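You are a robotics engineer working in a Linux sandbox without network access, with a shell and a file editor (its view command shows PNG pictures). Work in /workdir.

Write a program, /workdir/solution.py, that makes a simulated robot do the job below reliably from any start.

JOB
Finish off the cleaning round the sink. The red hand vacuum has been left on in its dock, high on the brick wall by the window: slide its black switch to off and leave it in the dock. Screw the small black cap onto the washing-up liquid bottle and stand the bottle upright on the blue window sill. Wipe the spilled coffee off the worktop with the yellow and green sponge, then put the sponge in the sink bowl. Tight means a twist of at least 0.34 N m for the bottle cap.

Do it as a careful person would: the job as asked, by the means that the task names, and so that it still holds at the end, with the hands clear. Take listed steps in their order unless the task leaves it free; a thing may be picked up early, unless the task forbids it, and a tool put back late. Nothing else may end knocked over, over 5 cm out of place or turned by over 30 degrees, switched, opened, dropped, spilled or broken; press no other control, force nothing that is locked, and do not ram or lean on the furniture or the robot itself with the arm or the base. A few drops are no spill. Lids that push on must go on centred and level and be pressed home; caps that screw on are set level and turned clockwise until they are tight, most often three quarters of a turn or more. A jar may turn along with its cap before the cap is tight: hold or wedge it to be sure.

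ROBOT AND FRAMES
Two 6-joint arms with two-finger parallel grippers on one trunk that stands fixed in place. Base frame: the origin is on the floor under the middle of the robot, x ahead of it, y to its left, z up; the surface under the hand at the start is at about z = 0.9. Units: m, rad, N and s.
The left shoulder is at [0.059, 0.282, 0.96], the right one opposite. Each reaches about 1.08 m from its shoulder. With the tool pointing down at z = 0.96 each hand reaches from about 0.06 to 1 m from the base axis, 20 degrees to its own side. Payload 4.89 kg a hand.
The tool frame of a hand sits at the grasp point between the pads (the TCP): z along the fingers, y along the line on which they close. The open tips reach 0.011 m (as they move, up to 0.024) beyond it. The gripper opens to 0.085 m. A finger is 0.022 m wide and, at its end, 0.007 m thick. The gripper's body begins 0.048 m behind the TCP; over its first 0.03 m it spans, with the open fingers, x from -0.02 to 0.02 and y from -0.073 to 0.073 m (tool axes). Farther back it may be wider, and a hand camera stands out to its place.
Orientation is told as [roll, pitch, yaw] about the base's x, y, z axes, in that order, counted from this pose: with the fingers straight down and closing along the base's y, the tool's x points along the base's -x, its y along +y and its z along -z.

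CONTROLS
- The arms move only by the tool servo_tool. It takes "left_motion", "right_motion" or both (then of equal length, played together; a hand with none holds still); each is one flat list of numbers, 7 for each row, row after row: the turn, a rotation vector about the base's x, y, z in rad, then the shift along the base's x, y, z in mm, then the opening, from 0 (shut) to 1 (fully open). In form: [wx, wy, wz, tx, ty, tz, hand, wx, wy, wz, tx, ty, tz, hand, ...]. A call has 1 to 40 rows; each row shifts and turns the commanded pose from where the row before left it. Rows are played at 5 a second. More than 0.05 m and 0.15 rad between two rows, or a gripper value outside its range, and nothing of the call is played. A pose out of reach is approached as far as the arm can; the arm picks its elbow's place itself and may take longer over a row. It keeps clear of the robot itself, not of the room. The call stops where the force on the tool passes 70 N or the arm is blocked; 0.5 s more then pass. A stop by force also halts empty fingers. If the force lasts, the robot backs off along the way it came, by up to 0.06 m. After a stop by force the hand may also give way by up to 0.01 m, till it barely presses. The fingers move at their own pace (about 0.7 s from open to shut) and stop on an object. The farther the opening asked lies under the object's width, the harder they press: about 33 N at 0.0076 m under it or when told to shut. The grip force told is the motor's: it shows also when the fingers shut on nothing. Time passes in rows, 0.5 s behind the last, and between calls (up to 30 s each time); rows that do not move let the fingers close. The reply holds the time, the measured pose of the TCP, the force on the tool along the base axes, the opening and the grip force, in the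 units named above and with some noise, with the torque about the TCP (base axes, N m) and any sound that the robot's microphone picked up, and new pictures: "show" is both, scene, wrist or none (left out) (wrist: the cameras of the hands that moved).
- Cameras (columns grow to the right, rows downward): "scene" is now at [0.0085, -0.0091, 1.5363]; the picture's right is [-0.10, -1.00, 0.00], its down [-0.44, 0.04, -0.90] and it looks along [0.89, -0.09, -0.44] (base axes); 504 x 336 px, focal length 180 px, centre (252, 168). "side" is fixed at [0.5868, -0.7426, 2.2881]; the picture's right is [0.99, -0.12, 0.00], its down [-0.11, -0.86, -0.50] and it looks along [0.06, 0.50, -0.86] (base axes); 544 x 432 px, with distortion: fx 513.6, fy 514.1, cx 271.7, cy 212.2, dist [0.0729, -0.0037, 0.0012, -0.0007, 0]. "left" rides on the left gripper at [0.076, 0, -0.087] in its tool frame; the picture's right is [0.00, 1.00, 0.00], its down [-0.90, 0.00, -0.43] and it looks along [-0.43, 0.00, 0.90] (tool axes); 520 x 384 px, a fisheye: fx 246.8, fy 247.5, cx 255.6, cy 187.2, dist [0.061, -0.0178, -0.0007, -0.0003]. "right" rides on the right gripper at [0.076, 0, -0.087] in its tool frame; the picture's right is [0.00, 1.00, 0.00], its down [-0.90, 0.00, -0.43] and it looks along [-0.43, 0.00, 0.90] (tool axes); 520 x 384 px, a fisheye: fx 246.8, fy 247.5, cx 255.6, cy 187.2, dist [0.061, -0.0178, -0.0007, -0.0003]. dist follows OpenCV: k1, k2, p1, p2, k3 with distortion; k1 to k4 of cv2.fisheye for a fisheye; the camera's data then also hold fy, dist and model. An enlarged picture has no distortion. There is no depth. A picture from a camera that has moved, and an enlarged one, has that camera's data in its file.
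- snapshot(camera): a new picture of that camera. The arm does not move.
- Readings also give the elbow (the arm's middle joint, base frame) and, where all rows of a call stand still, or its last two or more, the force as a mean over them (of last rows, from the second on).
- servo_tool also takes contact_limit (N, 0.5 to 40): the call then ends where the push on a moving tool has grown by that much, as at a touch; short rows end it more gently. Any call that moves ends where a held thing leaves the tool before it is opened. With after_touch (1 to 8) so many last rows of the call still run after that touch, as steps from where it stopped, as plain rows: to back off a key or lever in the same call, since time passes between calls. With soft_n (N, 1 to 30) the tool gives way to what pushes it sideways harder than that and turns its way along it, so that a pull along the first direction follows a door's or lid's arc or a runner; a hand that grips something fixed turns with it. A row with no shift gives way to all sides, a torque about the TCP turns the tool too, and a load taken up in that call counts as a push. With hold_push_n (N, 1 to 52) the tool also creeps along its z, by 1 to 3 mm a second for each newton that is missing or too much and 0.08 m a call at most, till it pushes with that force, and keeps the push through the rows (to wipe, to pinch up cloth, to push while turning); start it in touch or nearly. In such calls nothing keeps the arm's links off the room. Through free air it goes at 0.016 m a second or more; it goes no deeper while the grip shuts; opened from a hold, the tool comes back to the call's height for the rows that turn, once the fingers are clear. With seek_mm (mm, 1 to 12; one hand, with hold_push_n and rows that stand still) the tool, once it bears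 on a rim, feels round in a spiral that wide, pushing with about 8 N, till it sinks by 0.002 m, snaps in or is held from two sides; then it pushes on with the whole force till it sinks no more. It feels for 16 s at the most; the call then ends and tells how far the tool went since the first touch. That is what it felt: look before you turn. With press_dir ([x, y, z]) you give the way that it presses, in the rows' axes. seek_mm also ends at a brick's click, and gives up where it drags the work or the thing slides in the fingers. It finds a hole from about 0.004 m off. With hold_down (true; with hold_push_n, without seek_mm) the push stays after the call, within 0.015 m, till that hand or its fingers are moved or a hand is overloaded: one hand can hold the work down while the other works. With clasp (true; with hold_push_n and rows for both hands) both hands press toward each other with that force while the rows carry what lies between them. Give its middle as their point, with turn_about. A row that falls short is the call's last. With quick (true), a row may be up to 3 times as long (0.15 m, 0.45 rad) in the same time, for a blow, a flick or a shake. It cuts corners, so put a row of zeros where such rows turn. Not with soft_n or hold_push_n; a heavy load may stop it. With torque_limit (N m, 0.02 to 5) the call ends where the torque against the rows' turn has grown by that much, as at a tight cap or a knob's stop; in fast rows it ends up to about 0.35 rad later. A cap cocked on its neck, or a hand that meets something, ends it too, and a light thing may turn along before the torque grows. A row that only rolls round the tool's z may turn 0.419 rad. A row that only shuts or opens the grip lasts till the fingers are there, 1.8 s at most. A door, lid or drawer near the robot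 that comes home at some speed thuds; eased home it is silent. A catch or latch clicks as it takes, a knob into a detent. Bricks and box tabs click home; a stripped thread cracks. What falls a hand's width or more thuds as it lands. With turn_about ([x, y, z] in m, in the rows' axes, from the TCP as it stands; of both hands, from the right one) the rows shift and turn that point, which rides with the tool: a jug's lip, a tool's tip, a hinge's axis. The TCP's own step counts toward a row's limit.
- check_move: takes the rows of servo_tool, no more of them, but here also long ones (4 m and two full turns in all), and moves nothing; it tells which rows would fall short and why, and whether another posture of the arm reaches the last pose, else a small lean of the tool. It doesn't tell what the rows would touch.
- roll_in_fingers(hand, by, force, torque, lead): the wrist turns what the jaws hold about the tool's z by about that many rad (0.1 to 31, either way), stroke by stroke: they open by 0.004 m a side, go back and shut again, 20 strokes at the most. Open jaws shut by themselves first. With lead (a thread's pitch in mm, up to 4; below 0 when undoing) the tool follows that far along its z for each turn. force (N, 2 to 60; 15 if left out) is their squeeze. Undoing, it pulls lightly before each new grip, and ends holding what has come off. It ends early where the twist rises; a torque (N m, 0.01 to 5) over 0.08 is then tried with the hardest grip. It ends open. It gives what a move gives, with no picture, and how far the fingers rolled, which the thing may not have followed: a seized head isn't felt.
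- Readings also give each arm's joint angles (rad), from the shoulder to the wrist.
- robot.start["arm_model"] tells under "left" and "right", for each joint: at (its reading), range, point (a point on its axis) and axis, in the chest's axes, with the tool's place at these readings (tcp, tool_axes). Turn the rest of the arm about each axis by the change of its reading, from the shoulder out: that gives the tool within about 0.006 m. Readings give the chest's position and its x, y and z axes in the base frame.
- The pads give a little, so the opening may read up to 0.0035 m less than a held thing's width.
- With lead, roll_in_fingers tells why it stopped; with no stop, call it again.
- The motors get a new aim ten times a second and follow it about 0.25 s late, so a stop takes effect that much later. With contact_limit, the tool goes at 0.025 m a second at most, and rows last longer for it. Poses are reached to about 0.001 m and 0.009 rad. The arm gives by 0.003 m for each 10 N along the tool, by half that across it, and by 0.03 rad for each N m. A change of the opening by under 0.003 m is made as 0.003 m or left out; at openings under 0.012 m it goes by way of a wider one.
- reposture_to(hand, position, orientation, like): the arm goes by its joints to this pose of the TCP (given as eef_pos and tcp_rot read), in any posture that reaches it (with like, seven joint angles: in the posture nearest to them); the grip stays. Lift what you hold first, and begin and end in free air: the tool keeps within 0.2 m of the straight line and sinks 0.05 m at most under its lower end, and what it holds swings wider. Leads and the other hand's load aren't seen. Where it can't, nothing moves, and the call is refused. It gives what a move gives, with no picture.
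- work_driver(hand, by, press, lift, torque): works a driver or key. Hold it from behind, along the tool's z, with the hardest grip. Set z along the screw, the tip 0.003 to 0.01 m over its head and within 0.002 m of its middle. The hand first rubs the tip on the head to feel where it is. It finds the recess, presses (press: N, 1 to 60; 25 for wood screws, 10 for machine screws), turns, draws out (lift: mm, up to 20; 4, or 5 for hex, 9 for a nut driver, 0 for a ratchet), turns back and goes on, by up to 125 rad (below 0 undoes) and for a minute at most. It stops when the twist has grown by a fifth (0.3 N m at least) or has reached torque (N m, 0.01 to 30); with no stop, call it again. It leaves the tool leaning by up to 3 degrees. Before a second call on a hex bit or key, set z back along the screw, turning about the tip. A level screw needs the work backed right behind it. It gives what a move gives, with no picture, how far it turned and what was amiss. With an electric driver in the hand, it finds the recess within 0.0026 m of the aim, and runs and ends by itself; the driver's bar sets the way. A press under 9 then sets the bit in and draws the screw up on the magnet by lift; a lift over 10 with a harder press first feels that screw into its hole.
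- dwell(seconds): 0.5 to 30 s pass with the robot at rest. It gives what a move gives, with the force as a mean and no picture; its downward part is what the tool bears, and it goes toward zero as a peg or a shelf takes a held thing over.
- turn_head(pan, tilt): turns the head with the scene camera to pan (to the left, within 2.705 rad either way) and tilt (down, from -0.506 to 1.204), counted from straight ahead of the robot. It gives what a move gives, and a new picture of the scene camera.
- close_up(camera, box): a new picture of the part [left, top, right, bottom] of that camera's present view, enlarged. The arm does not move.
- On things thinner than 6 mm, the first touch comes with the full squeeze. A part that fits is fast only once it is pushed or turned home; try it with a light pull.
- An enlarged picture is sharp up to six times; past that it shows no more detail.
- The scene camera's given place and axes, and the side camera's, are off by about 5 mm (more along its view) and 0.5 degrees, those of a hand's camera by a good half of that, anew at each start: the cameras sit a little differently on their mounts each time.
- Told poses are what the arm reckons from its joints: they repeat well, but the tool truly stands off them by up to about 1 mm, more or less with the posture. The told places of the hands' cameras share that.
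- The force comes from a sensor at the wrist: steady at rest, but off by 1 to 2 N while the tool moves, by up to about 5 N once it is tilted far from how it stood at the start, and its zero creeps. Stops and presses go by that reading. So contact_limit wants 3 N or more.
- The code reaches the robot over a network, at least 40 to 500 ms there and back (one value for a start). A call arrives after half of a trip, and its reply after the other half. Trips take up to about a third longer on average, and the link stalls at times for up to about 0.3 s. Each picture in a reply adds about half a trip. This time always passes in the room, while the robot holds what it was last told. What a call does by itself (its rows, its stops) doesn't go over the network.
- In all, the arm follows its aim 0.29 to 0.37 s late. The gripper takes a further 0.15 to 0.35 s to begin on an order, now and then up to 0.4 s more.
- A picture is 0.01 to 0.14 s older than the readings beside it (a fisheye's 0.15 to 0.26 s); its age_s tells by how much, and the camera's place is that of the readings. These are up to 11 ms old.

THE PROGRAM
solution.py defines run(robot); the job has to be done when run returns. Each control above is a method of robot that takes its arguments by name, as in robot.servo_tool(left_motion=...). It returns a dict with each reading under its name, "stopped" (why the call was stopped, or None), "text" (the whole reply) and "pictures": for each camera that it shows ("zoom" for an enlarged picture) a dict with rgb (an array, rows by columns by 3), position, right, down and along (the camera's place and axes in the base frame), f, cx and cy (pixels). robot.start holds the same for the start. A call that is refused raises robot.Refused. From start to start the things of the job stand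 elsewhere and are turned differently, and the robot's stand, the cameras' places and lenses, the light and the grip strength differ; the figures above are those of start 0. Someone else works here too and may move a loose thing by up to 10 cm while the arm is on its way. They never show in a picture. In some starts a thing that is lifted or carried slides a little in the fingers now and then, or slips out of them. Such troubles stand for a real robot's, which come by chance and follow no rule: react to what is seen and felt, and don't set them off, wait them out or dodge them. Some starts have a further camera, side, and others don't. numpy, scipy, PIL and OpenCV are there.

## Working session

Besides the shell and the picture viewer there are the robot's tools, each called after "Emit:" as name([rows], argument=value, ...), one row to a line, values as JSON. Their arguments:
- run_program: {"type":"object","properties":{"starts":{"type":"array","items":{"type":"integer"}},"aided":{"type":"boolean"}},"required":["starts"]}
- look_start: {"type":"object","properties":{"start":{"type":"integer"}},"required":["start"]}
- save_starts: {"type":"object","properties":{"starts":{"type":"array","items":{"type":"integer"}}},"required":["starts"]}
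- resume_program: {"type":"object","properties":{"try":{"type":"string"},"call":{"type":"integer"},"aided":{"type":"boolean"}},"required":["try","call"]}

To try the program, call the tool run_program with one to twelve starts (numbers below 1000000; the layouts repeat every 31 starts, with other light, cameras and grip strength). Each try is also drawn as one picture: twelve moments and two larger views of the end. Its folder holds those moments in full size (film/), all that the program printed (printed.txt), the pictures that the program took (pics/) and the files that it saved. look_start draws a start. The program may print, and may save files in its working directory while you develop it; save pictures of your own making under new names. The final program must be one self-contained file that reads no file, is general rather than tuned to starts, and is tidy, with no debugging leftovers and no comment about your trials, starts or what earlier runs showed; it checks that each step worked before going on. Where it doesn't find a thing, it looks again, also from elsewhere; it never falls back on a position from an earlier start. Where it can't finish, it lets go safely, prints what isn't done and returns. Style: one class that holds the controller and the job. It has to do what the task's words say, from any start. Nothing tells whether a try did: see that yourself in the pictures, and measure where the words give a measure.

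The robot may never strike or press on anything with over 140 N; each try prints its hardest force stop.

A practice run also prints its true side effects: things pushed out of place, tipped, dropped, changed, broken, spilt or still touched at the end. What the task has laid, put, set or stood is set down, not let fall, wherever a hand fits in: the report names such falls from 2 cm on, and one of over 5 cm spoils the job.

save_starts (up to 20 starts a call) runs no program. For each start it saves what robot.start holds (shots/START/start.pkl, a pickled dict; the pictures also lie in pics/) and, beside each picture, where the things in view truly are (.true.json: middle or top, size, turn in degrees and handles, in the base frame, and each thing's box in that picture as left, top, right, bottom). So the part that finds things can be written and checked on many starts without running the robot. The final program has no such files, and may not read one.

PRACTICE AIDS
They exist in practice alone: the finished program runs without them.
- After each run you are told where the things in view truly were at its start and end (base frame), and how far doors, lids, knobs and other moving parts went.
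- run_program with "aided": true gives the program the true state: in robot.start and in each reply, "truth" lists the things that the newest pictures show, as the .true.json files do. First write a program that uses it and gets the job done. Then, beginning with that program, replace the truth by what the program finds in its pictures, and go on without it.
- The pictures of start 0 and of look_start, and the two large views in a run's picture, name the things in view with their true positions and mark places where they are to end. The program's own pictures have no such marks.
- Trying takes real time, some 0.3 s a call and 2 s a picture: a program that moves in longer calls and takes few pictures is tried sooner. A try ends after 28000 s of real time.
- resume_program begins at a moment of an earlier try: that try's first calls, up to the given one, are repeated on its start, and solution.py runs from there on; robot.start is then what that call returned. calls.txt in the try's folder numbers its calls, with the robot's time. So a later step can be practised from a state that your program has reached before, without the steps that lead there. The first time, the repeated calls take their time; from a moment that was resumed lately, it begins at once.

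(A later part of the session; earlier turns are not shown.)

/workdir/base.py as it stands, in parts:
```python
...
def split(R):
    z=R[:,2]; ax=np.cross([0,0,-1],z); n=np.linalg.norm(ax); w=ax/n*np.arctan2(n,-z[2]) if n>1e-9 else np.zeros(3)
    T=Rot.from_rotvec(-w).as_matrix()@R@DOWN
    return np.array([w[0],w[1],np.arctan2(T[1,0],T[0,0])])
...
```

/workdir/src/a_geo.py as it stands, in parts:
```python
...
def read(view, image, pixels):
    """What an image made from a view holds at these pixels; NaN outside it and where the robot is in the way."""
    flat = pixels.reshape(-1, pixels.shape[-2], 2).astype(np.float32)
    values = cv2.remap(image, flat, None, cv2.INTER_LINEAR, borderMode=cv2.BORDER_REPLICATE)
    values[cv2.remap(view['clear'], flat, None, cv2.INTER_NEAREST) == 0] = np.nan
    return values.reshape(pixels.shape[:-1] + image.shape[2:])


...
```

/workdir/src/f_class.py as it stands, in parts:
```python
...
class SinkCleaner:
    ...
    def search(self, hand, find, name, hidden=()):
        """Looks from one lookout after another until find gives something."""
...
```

Emit:
run_program(starts=[1031,2047,3063,4079,5095,6111,7127,8143])

```text
start 1031: the program ran to its end; ended at 296 s after 161 calls; force stops 0; side effects: none; picture: runs/018_start1031/film.png
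truly, at the start (base frame, m): vacuum switch middle [0.809, -0.442, 1.683], slid to 0.009 (shut 0.0, open 0.009); washing-up liquid bottle middle [0.548, 0.131, 0.985], turned 95.0 degrees; window sill top [0.974, 0.05, 0.93], turned -90.0 degrees; sponge middle [0.709, -0.433, 0.916]; sink bowl top [0.631, -0.121, 0.74], turned -90.0 degrees; roll of sandwich bags middle [0.718, 0.518, 1.242], turned -90.0 degrees; bottle cap middle [0.53, 0.34, 0.907], turned -90.0 degrees; roll of freezer bags middle [0.743, 0.553, 1.255], turned -90.0 degrees; tap spout middle [0.762, 0.033, 1.148], turned to 0.0 degrees (shut -15.0, open 95.0); waste knob middle [0.468, 0.079, 0.908], turned to -0.0 degrees (shut 0.0, open 70.0); roll of bin bags middle [0.743, 0.602, 1.257], turned -90.0 degrees; ice cube bag box middle [0.742, 0.602, 1.295], turned 0.0 degrees; washing soda box middle [0.685, 0.684, 1.298], turned -90.0 degrees; tap lever middle [0.784, -0.007, 1.012], turned to 0.0 degrees (shut 0.0, open 30.0); soap pump middle [0.896, 0.496, 1.134], slid to -0.0 (shut 0.0, open 0.013)
truly, at the end (base frame, m): vacuum switch middle [0.812, -0.442, 1.674], slid to -0.0 (shut 0.0, open 0.009); washing-up liquid bottle middle [0.972, 0.26, 1.018], turned -5.0 degrees; window sill top [0.974, 0.05, 0.93], turned -90.0 degrees; sponge middle [0.598, -0.169, 0.756]; sink bowl top [0.631, -0.121, 0.74], turned -90.0 degrees; tap spout middle [0.762, 0.033, 1.148], turned to 0.0 degrees (shut -15.0, open 95.0); ice cube bag box middle [0.742, 0.602, 1.295], turned 0.0 degrees; waste knob middle [0.468, 0.079, 0.908], turned to -0.0 degrees (shut 0.0, open 70.0); tap lever middle [0.784, -0.007, 1.012], turned to 0.0 degrees (shut 0.0, open 30.0); soap pump middle [0.896,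 0.496, 1.134], slid to -0.0 (shut 0.0, open 0.013); washing soda box middle [0.685, 0.684, 1.298], turned -90.0 degrees; bottle cap middle [0.972, 0.26, 1.1], turned 102.0 degrees; tap temperature collar middle [0.784, 0.01, 0.963], turned to -0.0 degrees (shut -30.0, open 45.0)
truly, parts that move: vacuum switch slides from 0 (shut) to 9 (open) mm: 9 at the start, -0 to 9 on the way, -0 at the end; tap spout turns from -15 (shut) to 95 (open) degrees: 0 at the start, 0 to 0 on the way, 0 at the end; waste knob turns from 0 (shut) to 70 (open) degrees: -0 at the start, -0 to -0 on the way, -0 at the end; tap lever turns from 0 (shut) to 30 (open) degrees: 0 at the start, 0 to 0 on the way, 0 at the end; soap pump slides from 0 (shut) to 13 (open) mm: -0 at the start, -0 to -0 on the way, -0 at the end; tap temperature collar turns from -30 (shut) to 45 (open) degrees: -0 at the start, -0 to -0 on the way, -0 at the end; waste pin slides from 0 (shut) to 11 (open) mm: -0 at the start, -0 to -0 on the way, -0 at the end; right stop valve turns from 0 (shut) to 360 (open) degrees: 360 at the start, 360 to 360 on the way, 360 at the end
#160 t=296 END

start 2047: the program ran to its end; ended at 357 s after 164 calls; force stops 0; side effects: none; picture: runs/018_start2047/film.png
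truly, at the start (base frame, m): vacuum switch middle [0.809, -0.442, 1.683], slid to 0.009 (shut 0.0, open 0.009); washing-up liquid bottle middle [0.692, 0.383, 0.985], turned 104.0 degrees; window sill top [0.974, 0.05, 0.93], turned -90.0 degrees; sponge middle [0.666, -0.391, 0.917]; sink bowl top [0.631, -0.121, 0.74], turned -90.0 degrees; roll of sandwich bags middle [0.718, 0.518, 1.242], turned -90.0 degrees; bottle cap middle [0.53, 0.34, 0.907], turned -90.0 degrees; roll of freezer bags middle [0.743, 0.553, 1.255], turned -90.0 degrees; tap spout middle [0.762, 0.033, 1.148], turned to 0.0 degrees (shut -15.0, open 95.0); waste knob middle [0.468, 0.079, 0.908], turned to -0.0 degrees (shut 0.0, open 70.0); roll of bin bags middle [0.743, 0.602, 1.257], turned -90.0 degrees; ice cube bag box middle [0.742, 0.602, 1.295], turned 0.0 degrees; washing soda box middle [0.685, 0.684, 1.298], turned -90.0 degrees; tap lever middle [0.784, -0.007, 1.012], turned to 0.0 degrees (shut 0.0, open 30.0); soap pump middle [0.896, 0.496, 1.134], slid to -0.0 (shut 0.0, open 0.013)
truly, at the end (base frame, m): vacuum switch middle [0.81, -0.442, 1.674], slid to -0.0 (shut 0.0, open 0.009); washing-up liquid bottle middle [0.977, 0.26, 1.018], turned -6.0 degrees; window sill top [0.974, 0.05, 0.93], turned -90.0 degrees; sponge middle [0.605, -0.169, 0.756]; sink bowl top [0.631, -0.121, 0.74], turned -90.0 degrees; roll of sandwich bags middle [0.718, 0.518, 1.242], turned -90.0 degrees; tap spout middle [0.762, 0.033, 1.148], turned to 0.0 degrees (shut -15.0, open 95.0); roll of freezer bags middle [0.743, 0.553, 1.255], turned -90.0 degrees; roll of bin bags middle [0.743, 0.602, 1.257], turned -90.0 degrees; ice cube bag box middle [0.742, 0.602, 1.295], turned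 0.0 degrees; waste knob middle [0.468, 0.079, 0.908], turned to -0.0 degrees (shut 0.0, open 70.0); tap lever middle [0.784, -0.007, 1.012], turned to 0.0 degrees (shut 0.0, open 30.0); soap pump middle [0.896, 0.496, 1.134], slid to -0.0 (shut 0.0, open 0.013); washing soda box middle [0.685, 0.684, 1.298], turned -90.0 degrees; tap temperature collar middle [0.784, 0.01, 0.963], turned to -0.0 degrees (shut -30.0, open 45.0); bottle cap middle [0.977, 0.26, 1.1], turned 103.0 degrees
truly, parts that move: vacuum switch slides from 0 (shut) to 9 (open) mm: 9 at the start, -0 to 9 on the way, -0 at the end; tap spout turns from -15 (shut) to 95 (open) degrees: 0 at the start, 0 to 0 on the way, 0 at the end; waste knob turns from 0 (shut) to 70 (open) degrees: -0 at the start, -0 to -0 on the way, -0 at the end; tap lever turns from 0 (shut) to 30 (open) degrees: 0 at the start, 0 to 0 on the way, 0 at the end; soap pump slides from 0 (shut) to 13 (open) mm: -0 at the start, -0 to -0 on the way, -0 at the end; tap temperature collar turns from -30 (shut) to 45 (open) degrees: -0 at the start, -0 to -0 on the way, -0 at the end; right stop valve turns from 0 (shut) to 360 (open) degrees: 360 at the start, 360 to 360 on the way, 360 at the end; left stop valve turns from 0 (shut) to 360 (open) degrees: 360 at the start, 360 to 360 on the way, 360 at the end
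#163 t=356 END

start 3063: the program ran to its end; ended at 360 s after 158 calls; force stops 0; side effects: none; picture: runs/018_start3063/film.png
truly, at the start (base frame, m): vacuum switch middle [0.809, -0.442, 1.683], slid to 0.009 (shut 0.0, open 0.009); washing-up liquid bottle middle [0.516, 0.157, 0.985], turned 129.0 degrees; window sill top [0.974, 0.05, 0.93], turned -90.0 degrees; sponge middle [0.744, -0.387, 0.916]; sink bowl top [0.631, -0.121, 0.74], turned -90.0 degrees; bottle cap middle [0.53, 0.34, 0.907], turned -90.0 degrees; roll of freezer bags middle [0.743, 0.553, 1.255], turned -90.0 degrees; tap spout middle [0.762, 0.033, 1.148], turned to 0.0 degrees (shut -15.0, open 95.0); waste knob middle [0.468, 0.079, 0.908], turned to -0.0 degrees (shut 0.0, open 70.0); roll of bin bags middle [0.743, 0.602, 1.257], turned -90.0 degrees; ice cube bag box middle [0.742, 0.602, 1.295], turned 0.0 degrees; washing soda box middle [0.685, 0.684, 1.298], turned -90.0 degrees; soap pump middle [0.896, 0.496, 1.134], slid to -0.0 (shut 0.0, open 0.013)
truly, at the end (base frame, m): vacuum switch middle [0.809, -0.442, 1.674], slid to -0.0 (shut 0.0, open 0.009); washing-up liquid bottle middle [0.972, 0.26, 1.018], turned -175.0 degrees; window sill top [0.974, 0.05, 0.93], turned -90.0 degrees; sponge middle [0.596, -0.171, 0.756]; sink bowl top [0.631, -0.121, 0.74], turned -90.0 degrees; tap spout middle [0.762, 0.033, 1.148], turned to 0.0 degrees (shut -15.0, open 95.0); waste knob middle [0.468, 0.079, 0.908], turned to -0.0 degrees (shut 0.0, open 70.0); soap pump middle [0.896, 0.496, 1.134], slid to -0.0 (shut 0.0, open 0.013); washing soda box middle [0.685, 0.684, 1.298], turned -90.0 degrees
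truly, parts that move: vacuum switch slides from 0 (shut) to 9 (open) mm: 9 at the start, -0 to 9 on the way, -0 at the end; tap spout turns from -15 (shut) to 95 (open) degrees: 0 at the start, 0 to 0 on the way, 0 at the end; waste knob turns from 0 (shut) to 70 (open) degrees: -0 at the start, -0 to -0 on the way, -0 at the end; soap pump slides from 0 (shut) to 13 (open) mm: -0 at the start, -0 to -0 on the way, -0 at the end; tap lever turns from 0 (shut) to 30 (open) degrees: 0 at the start, 0 to 0 on the way, 0 at the end; tap temperature collar turns from -30 (shut) to 45 (open) degrees: -0 at the start, -0 to -0 on the way, -0 at the end; waste pin slides from 0 (shut) to 11 (open) mm: -0 at the start, -0 to -0 on the way, -0 at the end; right stop valve turns from 0 (shut) to 360 (open) degrees: 360 at the start, 360 to 360 on the way, 360 at the end
#157 t=359 END

start 4079: the program ran to its end; ended at 288 s after 160 calls; force stops 0; side effects: none; picture: runs/018_start4079/film.png
truly, at the start (base frame, m): vacuum switch middle [0.809, -0.442, 1.683], slid to 0.009 (shut 0.0, open 0.009); washing-up liquid bottle middle [0.691, 0.193, 0.985], turned 171.0 degrees; window sill top [0.974, 0.05, 0.93], turned -90.0 degrees; sponge middle [0.647, -0.494, 0.916]; sink bowl top [0.631, -0.121, 0.74], turned -90.0 degrees; bottle cap middle [0.53, 0.34, 0.907], turned -90.0 degrees; roll of freezer bags middle [0.743, 0.553, 1.255], turned -90.0 degrees; tap spout middle [0.762, 0.033, 1.148], turned to 0.0 degrees (shut -15.0, open 95.0); waste knob middle [0.468, 0.079, 0.908], turned to -0.0 degrees (shut 0.0, open 70.0); roll of bin bags middle [0.743, 0.602, 1.257], turned -90.0 degrees; ice cube bag box middle [0.742, 0.602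, 1.295], turned 0.0 degrees; washing soda box middle [0.685, 0.684, 1.298], turned -90.0 degrees; tap lever middle [0.784, -0.007, 1.012], turned to 0.0 degrees (shut 0.0, open 30.0); soap pump middle [0.896, 0.496, 1.134], slid to -0.0 (shut 0.0, open 0.013)
truly, at the end (base frame, m): vacuum switch middle [0.807, -0.442, 1.674], slid to -0.0 (shut 0.0, open 0.009); washing-up liquid bottle middle [0.974, 0.255, 1.018], turned -175.0 degrees; window sill top [0.974, 0.05, 0.93], turned -90.0 degrees; sponge middle [0.6, -0.174, 0.756]; sink bowl top [0.631, -0.121, 0.74], turned -90.0 degrees; tap spout middle [0.762, 0.033, 1.148], turned to 0.0 degrees (shut -15.0, open 95.0); waste knob middle [0.468, 0.079, 0.908], turned to -0.0 degrees (shut 0.0, open 70.0); tap lever middle [0.784, -0.007, 1.012], turned to 0.0 degrees (shut 0.0, open 30.0); soap pump middle [0.896, 0.496, 1.134], slid to -0.0 (shut 0.0, open 0.013); tap temperature collar middle [0.784, 0.01, 0.963], turned to -0.0 degrees (shut -30.0, open 45.0); capsule lid middle [0.727, -0.682, 1.113], turned to -0.0 degrees (shut 0.0, open 95.0); bottle cap middle [0.974, 0.255, 1.1], turned 102.0 degrees
truly, parts that move: vacuum switch slides from 0 (shut) to 9 (open) mm: 9 at the start, -0 to 9 on the way, -0 at the end; tap spout turns from -15 (shut) to 95 (open) degrees: 0 at the start, 0 to 0 on the way, 0 at the end; waste knob turns from 0 (shut) to 70 (open) degrees: -0 at the start, -0 to -0 on the way, -0 at the end; tap lever turns from 0 (shut) to 30 (open) degrees: 0 at the start, 0 to 0 on the way, 0 at the end; soap pump slides from 0 (shut) to 13 (open) mm: -0 at the start, -0 to -0 on the way, -0 at the end; tap temperature collar turns from -30 (shut) to 45 (open) degrees: -0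 at the start, -0 to -0 on the way, -0 at the end; capsule lid turns from 0 (shut) to 95 (open) degrees: -0 at the start, -0 to -0 on the way, -0 at the end; right stop valve turns from 0 (shut) to 360 (open) degrees: 360 at the start, 360 to 360 on the way, 360 at the end
#159 t=288 END

start 5095: the program ran to its end; ended at 304 s after 163 calls; force stops 0; side effects: none; picture: runs/018_start5095/film.png
truly, at the start (base frame, m): vacuum switch middle [0.809, -0.492, 1.683], slid to 0.009 (shut 0.0, open 0.009); washing-up liquid bottle middle [0.586, 0.098, 0.985], turned 19.0 degrees; window sill top [0.974, 0.0, 0.93], turned -90.0 degrees; sponge middle [0.672, -0.474, 0.916]; sink bowl top [0.631, -0.171, 0.74], turned -90.0 degrees; bottle cap middle [0.53, 0.29, 0.907], turned -90.0 degrees; roll of freezer bags middle [0.743, 0.503, 1.255], turned -90.0 degrees; roll of bin bags middle [0.743, 0.552, 1.257], turned -90.0 degrees; ice cube bag box middle [0.742, 0.552, 1.295], turned 0.0 degrees; tap spout middle [0.762, -0.017, 1.148], turned to 0.0 degrees (shut -15.0, open 95.0); washing soda box middle [0.685, 0.634, 1.298], turned -90.0 degrees; waste knob middle [0.468, 0.029, 0.908], turned to -0.0 degrees (shut 0.0, open 70.0); tap lever middle [0.784, -0.057, 1.012], turned to 0.0 degrees (shut 0.0, open 30.0); soap pump middle [0.896, 0.446, 1.134], slid to -0.0 (shut 0.0, open 0.013); pack of sponge cloths middle [0.747, 0.561, 1.483], turned -90.0 degrees; right stop valve middle [0.845, 0.534, 1.064], turned to 360.0 degrees (shut 0.0, open 360.0)
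truly, at the end (base frame, m): vacuum switch middle [0.812, -0.492, 1.674], slid to -0.0 (shut 0.0, open 0.009); washing-up liquid bottle middle [0.973, 0.205, 1.018], turned 3.0 degrees; window sill top [0.974, 0.0, 0.93], turned -90.0 degrees; sponge middle [0.602, -0.227, 0.756]; sink bowl top [0.631, -0.171, 0.74], turned -90.0 degrees; tap spout middle [0.762, -0.017, 1.148], turned to 0.0 degrees (shut -15.0, open 95.0); waste knob middle [0.468, 0.029, 0.908], turned to -0.0 degrees (shut 0.0, open 70.0); tap lever middle [0.784, -0.057, 1.012], turned to 0.0 degrees (shut 0.0, open 30.0); soap pump middle [0.896, 0.446, 1.134], slid to -0.0 (shut 0.0, open 0.013); tap temperature collar middle [0.784, -0.04, 0.963], turned to -0.0 degrees (shut -30.0, open 45.0); capsule lid middle [0.727, -0.732, 1.113], turned to -0.0 degrees (shut 0.0, open 95.0); bottle cap middle [0.973, 0.205, 1.1], turned 100.0 degrees
truly, parts that move: vacuum switch slides from 0 (shut) to 9 (open) mm: 9 at the start, -0 to 9 on the way, -0 at the end; tap spout turns from -15 (shut) to 95 (open) degrees: 0 at the start, 0 to 0 on the way, 0 at the end; waste knob turns from 0 (shut) to 70 (open) degrees: -0 at the start, -0 to -0 on the way, -0 at the end; tap lever turns from 0 (shut) to 30 (open) degrees: 0 at the start, 0 to 0 on the way, 0 at the end; soap pump slides from 0 (shut) to 13 (open) mm: -0 at the start, -0 to -0 on the way, -0 at the end; right stop valve turns from 0 (shut) to 360 (open) degrees: 360 at the start, 360 to 360 on the way, 360 at the end; tap temperature collar turns from -30 (shut) to 45 (open) degrees: -0 at the start, -0 to -0 on the way, -0 at the end; capsule lid turns from 0 (shut) to 95 (open) degrees: -0 at the start, -0 to -0 on the way,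 -0 at the end
#162 t=304 END

start 6111: the program ran to its end; ended at 290 s after 162 calls; force stops 0; side effects: none; picture: runs/018_start6111/film.png
truly, at the start (base frame, m): vacuum switch middle [0.809, -0.492, 1.683], slid to 0.009 (shut 0.0, open 0.009); washing-up liquid bottle middle [0.713, 0.271, 0.985], turned 122.0 degrees; window sill top [0.974, 0.0, 0.93], turned -90.0 degrees; sponge middle [0.639, -0.577, 0.916]; sink bowl top [0.631, -0.171, 0.74], turned -90.0 degrees; bottle cap middle [0.53, 0.29, 0.907], turned -90.0 degrees; roll of freezer bags middle [0.743, 0.503, 1.255], turned -90.0 degrees; roll of bin bags middle [0.743, 0.552, 1.257], turned -90.0 degrees; ice cube bag box middle [0.742, 0.552, 1.295], turned 0.0 degrees; tap spout middle [0.762, -0.017, 1.148], turned to 0.0 degrees (shut -15.0, open 95.0); washing soda box middle [0.685, 0.634, 1.298], turned -90.0 degrees; waste knob middle [0.468, 0.029, 0.908], turned to -0.0 degrees (shut 0.0, open 70.0); tap lever middle [0.784, -0.057, 1.012], turned to 0.0 degrees (shut 0.0, open 30.0); soap pump middle [0.896, 0.446, 1.134], slid to -0.0 (shut 0.0, open 0.013); pack of sponge cloths middle [0.747, 0.561, 1.483], turned -90.0 degrees; right stop valve middle [0.845, 0.534, 1.064], turned to 360.0 degrees (shut 0.0, open 360.0)
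truly, at the end (base frame, m): vacuum switch middle [0.807, -0.492, 1.674], slid to 0.0001 (shut 0.0, open 0.009); washing-up liquid bottle middle [0.972, 0.207, 1.018], turned 4.0 degrees; window sill top [0.974, 0.0, 0.93], turned -90.0 degrees; sponge middle [0.602, -0.222, 0.756]; sink bowl top [0.631, -0.171, 0.74], turned -90.0 degrees; tap spout middle [0.762, -0.017, 1.148], turned to 0.0 degrees (shut -15.0, open 95.0); roll of bin bags middle [0.743, 0.552, 1.257], turned -90.0 degrees; waste knob middle [0.468, 0.029, 0.908], turned to -0.0 degrees (shut 0.0, open 70.0); tap lever middle [0.784, -0.057, 1.012], turned to 0.0 degrees (shut 0.0, open 30.0); soap pump middle [0.896, 0.446, 1.134], slid to -0.0 (shut 0.0, open 0.013); bottle cap middle [0.972, 0.207, 1.1], turned 96.0 degrees; tap temperature collar middle [0.784, -0.04, 0.963], turned to -0.0 degrees (shut -30.0, open 45.0); capsule lid middle [0.727, -0.732, 1.113], turned to -0.0 degrees (shut 0.0, open 95.0)
truly, parts that move: vacuum switch slides from 0 (shut) to 9 (open) mm: 9 at the start, 0.1 to 9 on the way, 0.1 at the end; tap spout turns from -15 (shut) to 95 (open) degrees: 0 at the start, 0 to 0 on the way, 0 at the end; waste knob turns from 0 (shut) to 70 (open) degrees: -0 at the start, -0 to -0 on the way, -0 at the end; tap lever turns from 0 (shut) to 30 (open) degrees: 0 at the start, 0 to 0 on the way, 0 at the end; soap pump slides from 0 (shut) to 13 (open) mm: -0 at the start, -0 to -0 on the way, -0 at the end; right stop valve turns from 0 (shut) to 360 (open) degrees: 360 at the start, 360 to 360 on the way, 360 at the end; tap temperature collar turns from -30 (shut) to 45 (open) degrees: -0 at the start, -0 to -0 on the way, -0 at the end; capsule lid turns from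 0 (shut) to 95 (open) degrees: -0 at the start, -0 to -0 on the way, -0 at the end
#161 t=290 END

start 7127: the program ran to its end; ended at 317 s after 159 calls; force stops 0; side effects: none; picture: runs/018_start7127/film.png
truly, at the start (base frame, m): vacuum switch middle [0.809, -0.492, 1.683], slid to 0.009 (shut 0.0, open 0.009); washing-up liquid bottle middle [0.461, 0.288, 0.986], turned -135.0 degrees; window sill top [0.974, 0.0, 0.93], turned -90.0 degrees; sponge middle [0.667, -0.439, 0.917]; sink bowl top [0.631, -0.171, 0.74], turned -90.0 degrees; bottle cap middle [0.53, 0.29, 0.907], turned -90.0 degrees; roll of freezer bags middle [0.743, 0.503, 1.255], turned -90.0 degrees; roll of bin bags middle [0.743, 0.552, 1.257], turned -90.0 degrees; ice cube bag box middle [0.742, 0.552, 1.295], turned 0.0 degrees; tap spout middle [0.762, -0.017, 1.148], turned to 0.0 degrees (shut -15.0, open 95.0); washing soda box middle [0.685, 0.634, 1.298], turned -90.0 degrees; waste knob middle [0.468, 0.029, 0.908], turned to -0.0 degrees (shut 0.0, open 70.0); tap lever middle [0.784, -0.057, 1.012], turned to 0.0 degrees (shut 0.0, open 30.0); soap pump middle [0.896, 0.446, 1.134], slid to -0.0 (shut 0.0, open 0.013); pack of sponge cloths middle [0.747, 0.561, 1.483], turned -90.0 degrees; right stop valve middle [0.845, 0.534, 1.064], turned to 360.0 degrees (shut 0.0, open 360.0)
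truly, at the end (base frame, m): vacuum switch middle [0.811, -0.492, 1.674], slid to 0.0001 (shut 0.0, open 0.009); washing-up liquid bottle middle [0.976, 0.203, 1.018], turned -179.0 degrees; window sill top [0.974, 0.0, 0.93], turned -90.0 degrees; sponge middle [0.605, -0.225, 0.756]; sink bowl top [0.631, -0.171, 0.74], turned -90.0 degrees; tap spout middle [0.762, -0.017, 1.148], turned to 0.0 degrees (shut -15.0, open 95.0); waste knob middle [0.468, 0.029, 0.908], turned to -0.0 degrees (shut 0.0, open 70.0); roll of bin bags middle [0.743, 0.552, 1.257], turned -90.0 degrees; ice cube bag box middle [0.742, 0.552, 1.295], turned 0.0 degrees; tap lever middle [0.784, -0.057, 1.012], turned to 0.0 degrees (shut 0.0, open 30.0); soap pump middle [0.896, 0.446, 1.134], slid to -0.0 (shut 0.0, open 0.013); tap temperature collar middle [0.784, -0.04, 0.963], turned to -0.0 degrees (shut -30.0, open 45.0); capsule lid middle [0.727, -0.732, 1.113], turned to -0.0 degrees (shut 0.0, open 95.0); bottle cap middle [0.976, 0.203, 1.1], turned 106.0 degrees
truly, parts that move: vacuum switch slides from 0 (shut) to 9 (open) mm: 9 at the start, 0.1 to 9 on the way, 0.1 at the end; tap spout turns from -15 (shut) to 95 (open) degrees: 0 at the start, 0 to 0 on the way, 0 at the end; waste knob turns from 0 (shut) to 70 (open) degrees: -0 at the start, -0 to -0 on the way, -0 at the end; tap lever turns from 0 (shut) to 30 (open) degrees: 0 at the start, 0 to 0 on the way, 0 at the end; soap pump slides from 0 (shut) to 13 (open) mm: -0 at the start, -0 to -0 on the way, -0 at the end; right stop valve turns from 0 (shut) to 360 (open) degrees: 360 at the start, 360 to 360 on the way, 360 at the end; tap temperature collar turns from -30 (shut) to 45 (open) degrees: -0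 at the start, -0 to -0 on the way, -0 at the end; capsule lid turns from 0 (shut) to 95 (open) degrees: -0 at the start, -0 to -0 on the way, -0 at the end
#158 t=317 END

start 8143: the program ran to its end; ended at 304 s after 159 calls; force stops 0; side effects: none; picture: runs/018_start8143/film.png
truly, at the start (base frame, m): vacuum switch middle [0.809, -0.442, 1.683], slid to 0.009 (shut 0.0, open 0.009); washing-up liquid bottle middle [0.605, 0.184, 0.985], turned 79.0 degrees; window sill top [0.974, 0.05, 0.93], turned -90.0 degrees; sponge middle [0.711, -0.378, 0.916]; sink bowl top [0.631, -0.121, 0.74], turned -90.0 degrees; bottle cap middle [0.53, 0.34, 0.907], turned -90.0 degrees; roll of freezer bags middle [0.743, 0.553, 1.255], turned -90.0 degrees; tap spout middle [0.762, 0.033, 1.148], turned to 0.0 degrees (shut -15.0, open 95.0); waste knob middle [0.468, 0.079, 0.908], turned to -0.0 degrees (shut 0.0, open 70.0); roll of bin bags middle [0.743, 0.602, 1.257], turned -90.0 degrees; ice cube bag box middle [0.742, 0.602, 1.295], turned 0.0 degrees; washing soda box middle [0.685, 0.684, 1.298], turned -90.0 degrees; tap lever middle [0.784, -0.007, 1.012], turned to 0.0 degrees (shut 0.0, open 30.0); soap pump middle [0.896, 0.496, 1.134], slid to -0.0 (shut 0.0, open 0.013)
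truly, at the end (base frame, m): vacuum switch middle [0.811, -0.442, 1.674], slid to -0.0 (shut 0.0, open 0.009); washing-up liquid bottle middle [0.972, 0.251, 1.018], turned -5.0 degrees; window sill top [0.974, 0.05, 0.93], turned -90.0 degrees; sponge middle [0.6, -0.177, 0.756]; sink bowl top [0.631, -0.121, 0.74], turned -90.0 degrees; tap spout middle [0.762, 0.033, 1.148], turned to 0.0 degrees (shut -15.0, open 95.0); waste knob middle [0.468, 0.079, 0.908], turned to -0.0 degrees (shut 0.0, open 70.0); tap lever middle [0.784, -0.007, 1.012], turned to 0.0 degrees (shut 0.0, open 30.0); soap pump middle [0.896, 0.496, 1.134], slid to -0.0 (shut 0.0, open 0.013); tap temperature collar middle [0.784, 0.01, 0.963], turned to -0.0 degrees (shut -30.0, open 45.0); capsule lid middle [0.727, -0.682, 1.113], turned to -0.0 degrees (shut 0.0, open 95.0)
truly, parts that move: vacuum switch slides from 0 (shut) to 9 (open) mm: 9 at the start, -0 to 9 on the way, -0 at the end; tap spout turns from -15 (shut) to 95 (open) degrees: 0 at the start, 0 to 0 on the way, 0 at the end; waste knob turns from 0 (shut) to 70 (open) degrees: -0 at the start, -0 to -0 on the way, -0 at the end; tap lever turns from 0 (shut) to 30 (open) degrees: 0 at the start, 0 to 0 on the way, 0 at the end; soap pump slides from 0 (shut) to 13 (open) mm: -0 at the start, -0 to -0 on the way, -0 at the end; tap temperature collar turns from -30 (shut) to 45 (open) degrees: -0 at the start, -0 to -0 on the way, -0 at the end; capsule lid turns from 0 (shut) to 95 (open) degrees: -0 at the start, -0 to -0 on the way, -0 at the end; waste pin slides from 0 (shut) to 11 (open) mm: -0 at the start, -0 to -0 on the way, -0 at the end
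#158 t=304 END
```

```bash
cd /workdir && cat > sm.py <<'E'
import sys,glob,re,numpy as np
for d in sorted(sum([glob.glob(f'runs/{r}_start*') for r in sys.argv[1:]],[])):
    L=open(d+'/log.txt').read().split('\n')
    def rows(tag): return [l for l in L if len(l.split())>2 and l.split()[2].endswith(tag) and ' F [' in l]
    def num(l):
        a=re.findall(r'\[([^\]]*)\]',l); return [np.array([float(x) for x in s.split(',')]) for s in a[:4]]+[float(re.search(r' w ([\d.]+)',l).group(1))]
    tw=[num(l) for l in rows('twist_cap')]
    sc=[num(l) for l in rows('seat_cap')]
    td=[num(l)[0][2] for l in rows('seat_cap/touch_down')]
    hb=[num(l)[4] for l in rows('hold_bottle/grip')]
    sg=[num(l)[4] for l in rows('stand_bottle_on_sill/grip')]
    st=[num(l)[0] for l in rows('stand_bottle_on_sill/touch_down')]
    cf=[re.search(r'find_coffee (\(.*?\))',l).group(1) for l in L if 'find_coffee' in l]
    bt=[num(l)[0][2] for l in rows('put_sponge_down/touch_down')]
    wt=[num(l)[0][2] for l in rows('wipe/touch_down')]
    print(d[5:],'td',td,'tw',len(tw),[round(t[3][2]-tw[0][3][2],2) for t in tw[-3:]],'z',tw[-1][0][2] if tw else None,'hold',hb,'carry',sg[:1],[s[[0,2]].tolist() for s in st],'cof',cf,'wipe',wt,'bowl',bt,'TR',sum('TROUBLE' in l for l in L))
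E
python3 sm.py 016 017 018; grep -n 'seat_cap\|twist_cap\|best_place\|cap_bottle l' runs/017_start29/log.txt | cut -c1-220 | head -30
```

```text
016_start15 td [np.float64(1.1006)] tw 17 [np.float64(0.04), np.float64(0.43), np.float64(0.5)] z 1.084 hold [0.0416] carry [0.0416] [[0.3352, 1.0162]] cof ['(1349, 0.97)', '(0, 0.87)'] wipe [np.float64(0.9383)] bowl [np.float64(0.7797)] TR 0
016_start16 td [np.float64(1.1011)] tw 73 [np.float64(0.42), np.float64(0.45), np.float64(0.53)] z 1.0849 hold [0.0491] carry [0.0417] [[0.3356, 1.0157]] cof ['(1338, 0.97)', '(0, 0.86)'] wipe [np.float64(0.9375)] bowl [np.float64(0.778)] TR 1
016_start17 td [np.float64(1.1014)] tw 17 [np.float64(0.04), np.float64(0.42), np.float64(0.49)] z 1.0847 hold [0.0414] carry [0.0414] [[0.3363, 1.0162]] cof ['(1342, 0.97)', '(0, 0.86)'] wipe [np.float64(0.9385)] bowl [np.float64(0.7791)] TR 0
016_start18 td [np.float64(1.1013)] tw 16 [np.float64(0.07), np.float64(0.07), np.float64(0.45)] z 1.085 hold [0.0417] carry [0.0417] [[0.3356, 1.0158]] cof ['(1168, 0.97)', '(0, 0.86)'] wipe [np.float64(0.9385)] bowl [np.float64(0.7773)] TR 0
016_start19 td [np.float64(1.1014)] tw 17 [np.float64(0.02), np.float64(0.38), np.float64(0.47)] z 1.085 hold [0.0416] carry [0.0416] [[0.3263, 1.0166]] cof ['(1333, 0.98)', '(0, 0.65)'] wipe [np.float64(0.9379)] bowl [np.float64(0.7759)] TR 0
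016_start20 td [np.float64(1.0878)] tw 18 [np.float64(0.38), np.float64(0.44), np.float64(0.55)] z 1.0848 hold [0.0416] carry [0.0416] [[0.3362, 1.0159]] cof ['(1211, 0.97)', '(0, 0.86)'] wipe [np.float64(0.9392)] bowl [np.float64(0.7789)] TR 0
016_start21 td [np.float64(1.0877)] tw 17 [np.float64(0.0), np.float64(0.39), np.float64(0.46)] z 1.085 hold [0.0416] carry [0.0416] [[0.336, 1.0317]] cof ['(1351, 0.97)', '(0, 0.86)'] wipe [np.float64(0.9379)] bowl [np.float64(0.7777)] TR 1
016_start22 td [np.float64(1.1006)] tw 17 [np.float64(0.02), np.float64(0.4), np.float64(0.49)] z 1.0839 hold [0.0417] carry [0.0417] [[0.3359, 1.0274]] cof ['(1347, 0.97)', '(0, 0.86)'] wipe [np.float64(0.9393)] bowl [np.float64(0.7792)] TR 0
017_start23 td [np.float64(1.0869)] tw 17 [np.float64(0.06), np.float64(0.43), np.float64(0.52)] z 1.0841 hold [0.0488] carry [0.0414] [[0.3351, 1.0149]] cof ['(1338, 0.97)', '(0, 0.86)'] wipe [np.float64(0.9391)] bowl [np.float64(0.779)] TR 0
017_start24 td [np.float64(1.1009)] tw 17 [np.float64(0.03), np.float64(0.42), np.float64(0.51)] z 1.0844 hold [0.0417] carry [0.0417] [[0.3344, 1.0151]] cof ['(1378, 0.97)', '(0, 0.85)'] wipe [np.float64(0.9392)] bowl [np.float64(0.7788)] TR 0
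017_start25 td [np.float64(1.1)] tw 17 [np.float64(0.04), np.float64(0.41), np.float64(0.51)] z 1.0834 hold [0.0416] carry [0.0416] [[0.3352, 1.0218]] cof ['(1381, 0.97)', '(0, 0.86)'] wipe [np.float64(0.9408)] bowl [np.float64(0.7774)] TR 0
017_start26 td [np.float64(1.1015)] tw 17 [np.float64(0.03), np.float64(0.4), np.float64(0.48)] z 1.0849 hold [0.0414] carry [0.0422] [[0.3265, 1.0156]] cof ['(1356, 0.97)', '(0, 0.85)'] wipe [np.float64(0.9379)] bowl [np.float64(0.7776)] TR 0
017_start27 td [np.float64(1.0876)] tw 17 [np.float64(0.02), np.float64(0.39), np.float64(0.46)] z 1.0847 hold [0.0415] carry [0.0415] [[0.3251, 1.0157]] cof ['(1331, 0.97)', '(0, 0.87)'] wipe [np.float64(0.9393)] bowl [np.float64(0.7779)] TR 0
017_start28 td [np.float64(1.0891)] tw 17 [np.float64(0.02), np.float64(0.06), np.float64(0.47)] z 1.0853 hold [0.0416] carry [0.0416] [[0.3348, 1.0152]] cof ['(1378, 0.98)', '(0, 0.86)'] wipe [np.float64(0.9378)] bowl [np.float64(0.7777)] TR 0
017_start29 td [np.float64(1.101), np.float64(1.1011)] tw 21 [np.float64(0.98), np.float64(1.07), np.float64(1.15)] z 1.0847 hold [0.0505] carry [0.0415] [[0.3256, 1.0165]] cof ['(1413, 0.97)', '(0, 0.86)'] wipe [np.float64(0.9383)] bowl [np.float64(0.7774)] TR 0
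017_start30 td [np.float64(1.0868)] tw 17 [np.float64(0.02), np.float64(0.4), np.float64(0.48)] z 1.0841 hold [0.0415] carry [0.0415] [[0.3354, 1.0151]] cof ['(1333, 0.97)', '(0, 0.86)'] wipe [np.float64(0.9373)] bowl [np.float64(0.7761)] TR 0
018_start1031 td [np.float64(1.0873)] tw 17 [np.float64(0.02), np.float64(0.4), np.float64(0.49)] z 1.0844 hold [0.0415] carry [0.0415] [[0.3356, 1.0223]] cof ['(1364, 0.97)', '(0, 0.87)'] wipe [np.float64(0.9403)] bowl [np.float64(0.7812)] TR 0
018_start2047 td [np.float64(1.1015)] tw 17 [np.float64(0.04), np.float64(0.43), np.float64(0.51)] z 1.0849 hold [0.0416] carry [0.0416] [[0.3351, 1.0161]] cof ['(1424, 0.97)', '(0, 0.85)'] wipe [np.float64(0.942)] bowl [np.float64(0.7816)] TR 0
018_start3063 td [np.float64(1.101)] tw 17 [np.float64(0.02), np.float64(0.42), np.float64(0.5)] z 1.0845 hold [0.0415] carry [0.0415] [[0.3358, 1.0152]] cof ['(1381, 0.97)', '(0, 0.85)'] wipe [np.float64(0.9376)] bowl [np.float64(0.7785)] TR 0
018_start4079 td [np.float64(1.1012)] tw 17 [np.float64(0.01), np.float64(0.41), np.float64(0.53)] z 1.0847 hold [0.0414] carry [0.0414] [[0.3361, 1.0151]] cof ['(1202, 0.97)', '(0, 0.87)'] wipe [np.float64(0.9375)] bowl [np.float64(0.7773)] TR 0
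018_start5095 td [np.float64(1.0991)] tw 17 [np.float64(0.03), np.float64(0.41), np.float64(0.49)] z 1.0824 hold [0.0416] carry [0.0416] [[0.3363, 1.0158]] cof ['(1325, 0.97)', '(0, 0.86)'] wipe [np.float64(0.9377)] bowl [np.float64(0.7777)] TR 0
018_start6111 td [np.float64(1.1013)] tw 18 [np.float64(0.33), np.float64(0.4), np.float64(0.48)] z 1.0845 hold [0.0421] carry [0.0416] [[0.3354, 1.0231]] cof ['(1200, 0.97)', '(0, 0.87)'] wipe [np.float64(0.9371)] bowl [np.float64(0.7761)] TR 0
018_start7127 td [np.float64(1.1015)] tw 17 [np.float64(0.0), np.float64(0.42), np.float64(0.5)] z 1.085 hold [0.0415] carry [0.0415] [[0.3339, 1.0404]] cof ['(1340, 0.97)', '(0, 0.87)'] wipe [np.float64(0.9366)] bowl [np.float64(0.7755)] TR 0
018_start8143 td [np.float64(1.101)] tw 17 [np.float64(0.01), np.float64(0.38), np.float64(0.48)] z 1.0846 hold [0.0421] carry [0.0417] [[0.3351, 1.0237]] cof ['(1323, 0.97)', '(0, 0.87)'] wipe [np.float64(0.9396)] bowl [np.float64(0.7774)] TR 0
61:#58 t=102     best_place [[-0.011, 0.1338, 0.897], 0.7264] true ([-0.008, 0.136, 0.986], 46.0, 0) 0.1s
64:#62 t=113     best_place [[-0.0068, 0.1352, 0.897], 0.4568] true ([-0.008, 0.136, 0.986], 46.0, 0) 0.1s
74:#72 t=135 cap_bottle l [-0.106, 0.2885, 1.1251] [30.0, -0.0] F [0.4, 0.4, -0.2] T [-0.06, 0.06, -0.01] w 0.0285 g 39.1
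75:#73 t=141 cap_bottle/seat_cap l [-0.0091, 0.1346, 1.1288] [140.0, 0.0] F [0.2, 0.3, 0.0] T [-0.04, 0.04, 0.0] w 0.0285 g 39.0
76:#74 t=142 cap_bottle/seat_cap l [-0.0086, 0.1344, 1.1074] [140.0, -0.0] F [-0.1, 0.4, 0.1] T [-0.05, -0.01, 0.01] w 0.0285 g 38.9
77:#75 t=144 cap_bottle/seat_cap/force l [-0.0086, 0.1343, 1.1075] [140.0, -0.0] F [0.15, 0.16, 0.07] T [-0.05, 0.02, 0.01] w 0.0285 g 38.7
78:#75 t=144 cap_bottle/seat_cap/force r [-0.0158, 0.134, 0.9827] [20.0, 65.0] F [-4.07, -0.93, -1.81] T [0.17, -0.54, -0.1] w 0.05 g 37.8
79:#76 t=146 cap_bottle/seat_cap/touch_down l [-0.0088, 0.1341, 1.101] [140.0, -0.0] F [0.2, 0.0, 0.9] T [0.02, 0.03, 0.0] w 0.0285 g 38.7 stopped in row 6 (left hand): the force on the tool changed by as much as was ask
80:#77 t=149 cap_bottle/seat_cap l [-0.0087, 0.134, 1.1009] [140.0, -0.0] F [-0.2, 0.0, 8.4] T [0.13, 0.03, 0.01] w 0.0285 g 38.9
81:#78 t=154 cap_bottle/seat_cap l [-0.0064, 0.1351, 1.0877] [137.0, -0.0] F [1.4, 1.1, 0.2] T [0.0, -0.02, -0.33] w 0.0285 g 38.5 the left tool went since the first touch: [0.0024, 0.0013, -0.0132] stopped in row 3 (lef
82:#79 t=155 cap_bottle/seat_cap/force l [-0.0063, 0.1351, 1.0877] [137.0, -0.0] F [1.98, 1.23, 0.06] T [-0.02, -0.05, -0.44] w 0.0285 g 38.7
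83:#79 t=155 cap_bottle/seat_cap/force r [-0.017, 0.1335, 0.9823] [21.0, 65.0] F [-5.24, -2.59, -1.8] T [0.26, -0.51, 0.44] w 0.0435 g 36.0
84:#80 t=156 cap_bottle/seat_cap l [-0.006, 0.1351, 1.0877] [137.0, -0.0] F [1.6, 0.7, -0.1] T [-0.01, -0.03, -0.44] w 0.0285 g 39.0
85:#81 t=158 cap_bottle/seat_cap/force l [-0.006, 0.1353, 1.0877] [137.0, -1.0] F [0.24, 0.98, 0.09] T [0.01, 0.0, -0.67] w 0.0285 g 38.7
86:#81 t=158 cap_bottle/seat_cap/force r [-0.017, 0.1335, 0.9823] [22.0, 65.0] F [-2.99, -2.92, -1.78] T [0.26, -0.47, 0.67] w 0.0435 g 35.7
87:#82 t=159 cap_bottle/screw_cap/twist_cap l [-0.006, 0.1353, 1.0877] [138.0, -1.0] F [0.0, 1.2, 4.2] T [-0.04, 0.05, -0.66] w 0.0285 g 39.0
88:#83 t=161 cap_bottle/screw_cap/twist_cap l [-0.0049, 0.1354, 1.0874] [122.0, -0.0] F [0.1, -0.1, 3.9] T [-0.06, -0.08, 0.02] w 0.0285 g 39.0
89:#84 t=162 cap_bottle/screw_cap/twist_cap l [-0.0052, 0.1355, 1.0875] [138.0, -1.0] F [2.6, 1.4, 5.9] T [0.07, -0.05, -0.58] w 0.0285 g 38.8
90:#85 t=164 cap_bottle l [-0.0055, 0.1356, 1.1154] [138.0, -0.0] F [0.3, -0.1, -0.7] T [0.01, 0.06, -0.02] w 0.0285 g 38.6
91:#86 t=165 cap_bottle/seat_cap l [-0.0092, 0.1342, 1.1271] [140.0, -0.0] F [0.3, 0.0, -0.3] T [-0.01, 0.05, -0.01] w 0.0285 g 38.9
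92:#87 t=166 cap_bottle/seat_cap l [-0.0083, 0.1348, 1.1084] [140.0, -0.0] F [0.1, -0.1, 0.3] T [0.01, 0.04, 0.0] w 0.0285 g 38.3
93:#88 t=168 cap_bottle/seat_cap/force l [-0.0084, 0.1347, 1.1084] [140.0, -0.0] F [0.17, -0.15, 0.28] T [0.0, 0.03, 0.0] w 0.0285 g 38.3
94:#88 t=168 cap_bottle/seat_cap/force r [-0.0169, 0.1336, 0.9824] [20.0, 65.0] F [-2.72, -1.33, 1.08] T [0.04, -0.46, -0.06] w 0.042 g 38.4
95:#89 t=170 cap_bottle/seat_cap/touch_down l [-0.0085, 0.1346, 1.1011] [140.0, 0.0] F [0.4, -0.2, 0.4] T [-0.01, 0.05, 0.0] w 0.0285 g 38.8 stopped in row 7 (left hand): the force on the tool changed by as much as was a
96:#90 t=173 cap_bottle/seat_cap l [-0.0084, 0.1348, 1.1011] [140.0, 0.0] F [-0.1, 0.0, 6.6] T [-0.01, -0.04, 0.01] w 0.0285 g 38.8
97:#91 t=184 cap_bottle/seat_cap l [-0.0034, 0.1351, 1.0874] [140.0, 0.0] F [0.0, 0.3, 0.7] T [0.02, 0.03, 0.0] w 0.0285 g 38.9 the left tool went since the first touch: [0.0051, 0.0004, -0.0135] stopped in row 3 (left h
98:#92 t=186 cap_bottle/seat_cap/force l [-0.0034, 0.135, 1.0874] [140.0, 0.0] F [0.34, -0.1, 0.22] T [0.06, 0.01, -0.01] w 0.0285 g 39.0
99:#92 t=186 cap_bottle/seat_cap/force r [-0.0167, 0.1333, 0.9821] [20.0, 65.0] F [-4.08, -0.55, -1.8] T [0.12, -0.52, -0.21] w 0.0415 g 37.9
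100:#93 t=187 cap_bottle/screw_cap/twist_cap l [-0.0034, 0.135, 1.0874] [140.0, 0.0] F [-0.2, 0.3, 4.0] T [0.04, 0.04, -0.01] w 0.0285 g 39.1
101:#94 t=188 cap_bottle/screw_cap/twist_cap l [-0.0038, 0.1347, 1.0873] [123.0, 0.0] F [-0.2, -0.3, 4.0] T [0.06, 0.1, 0.03] w 0.0285 g 38.7
```

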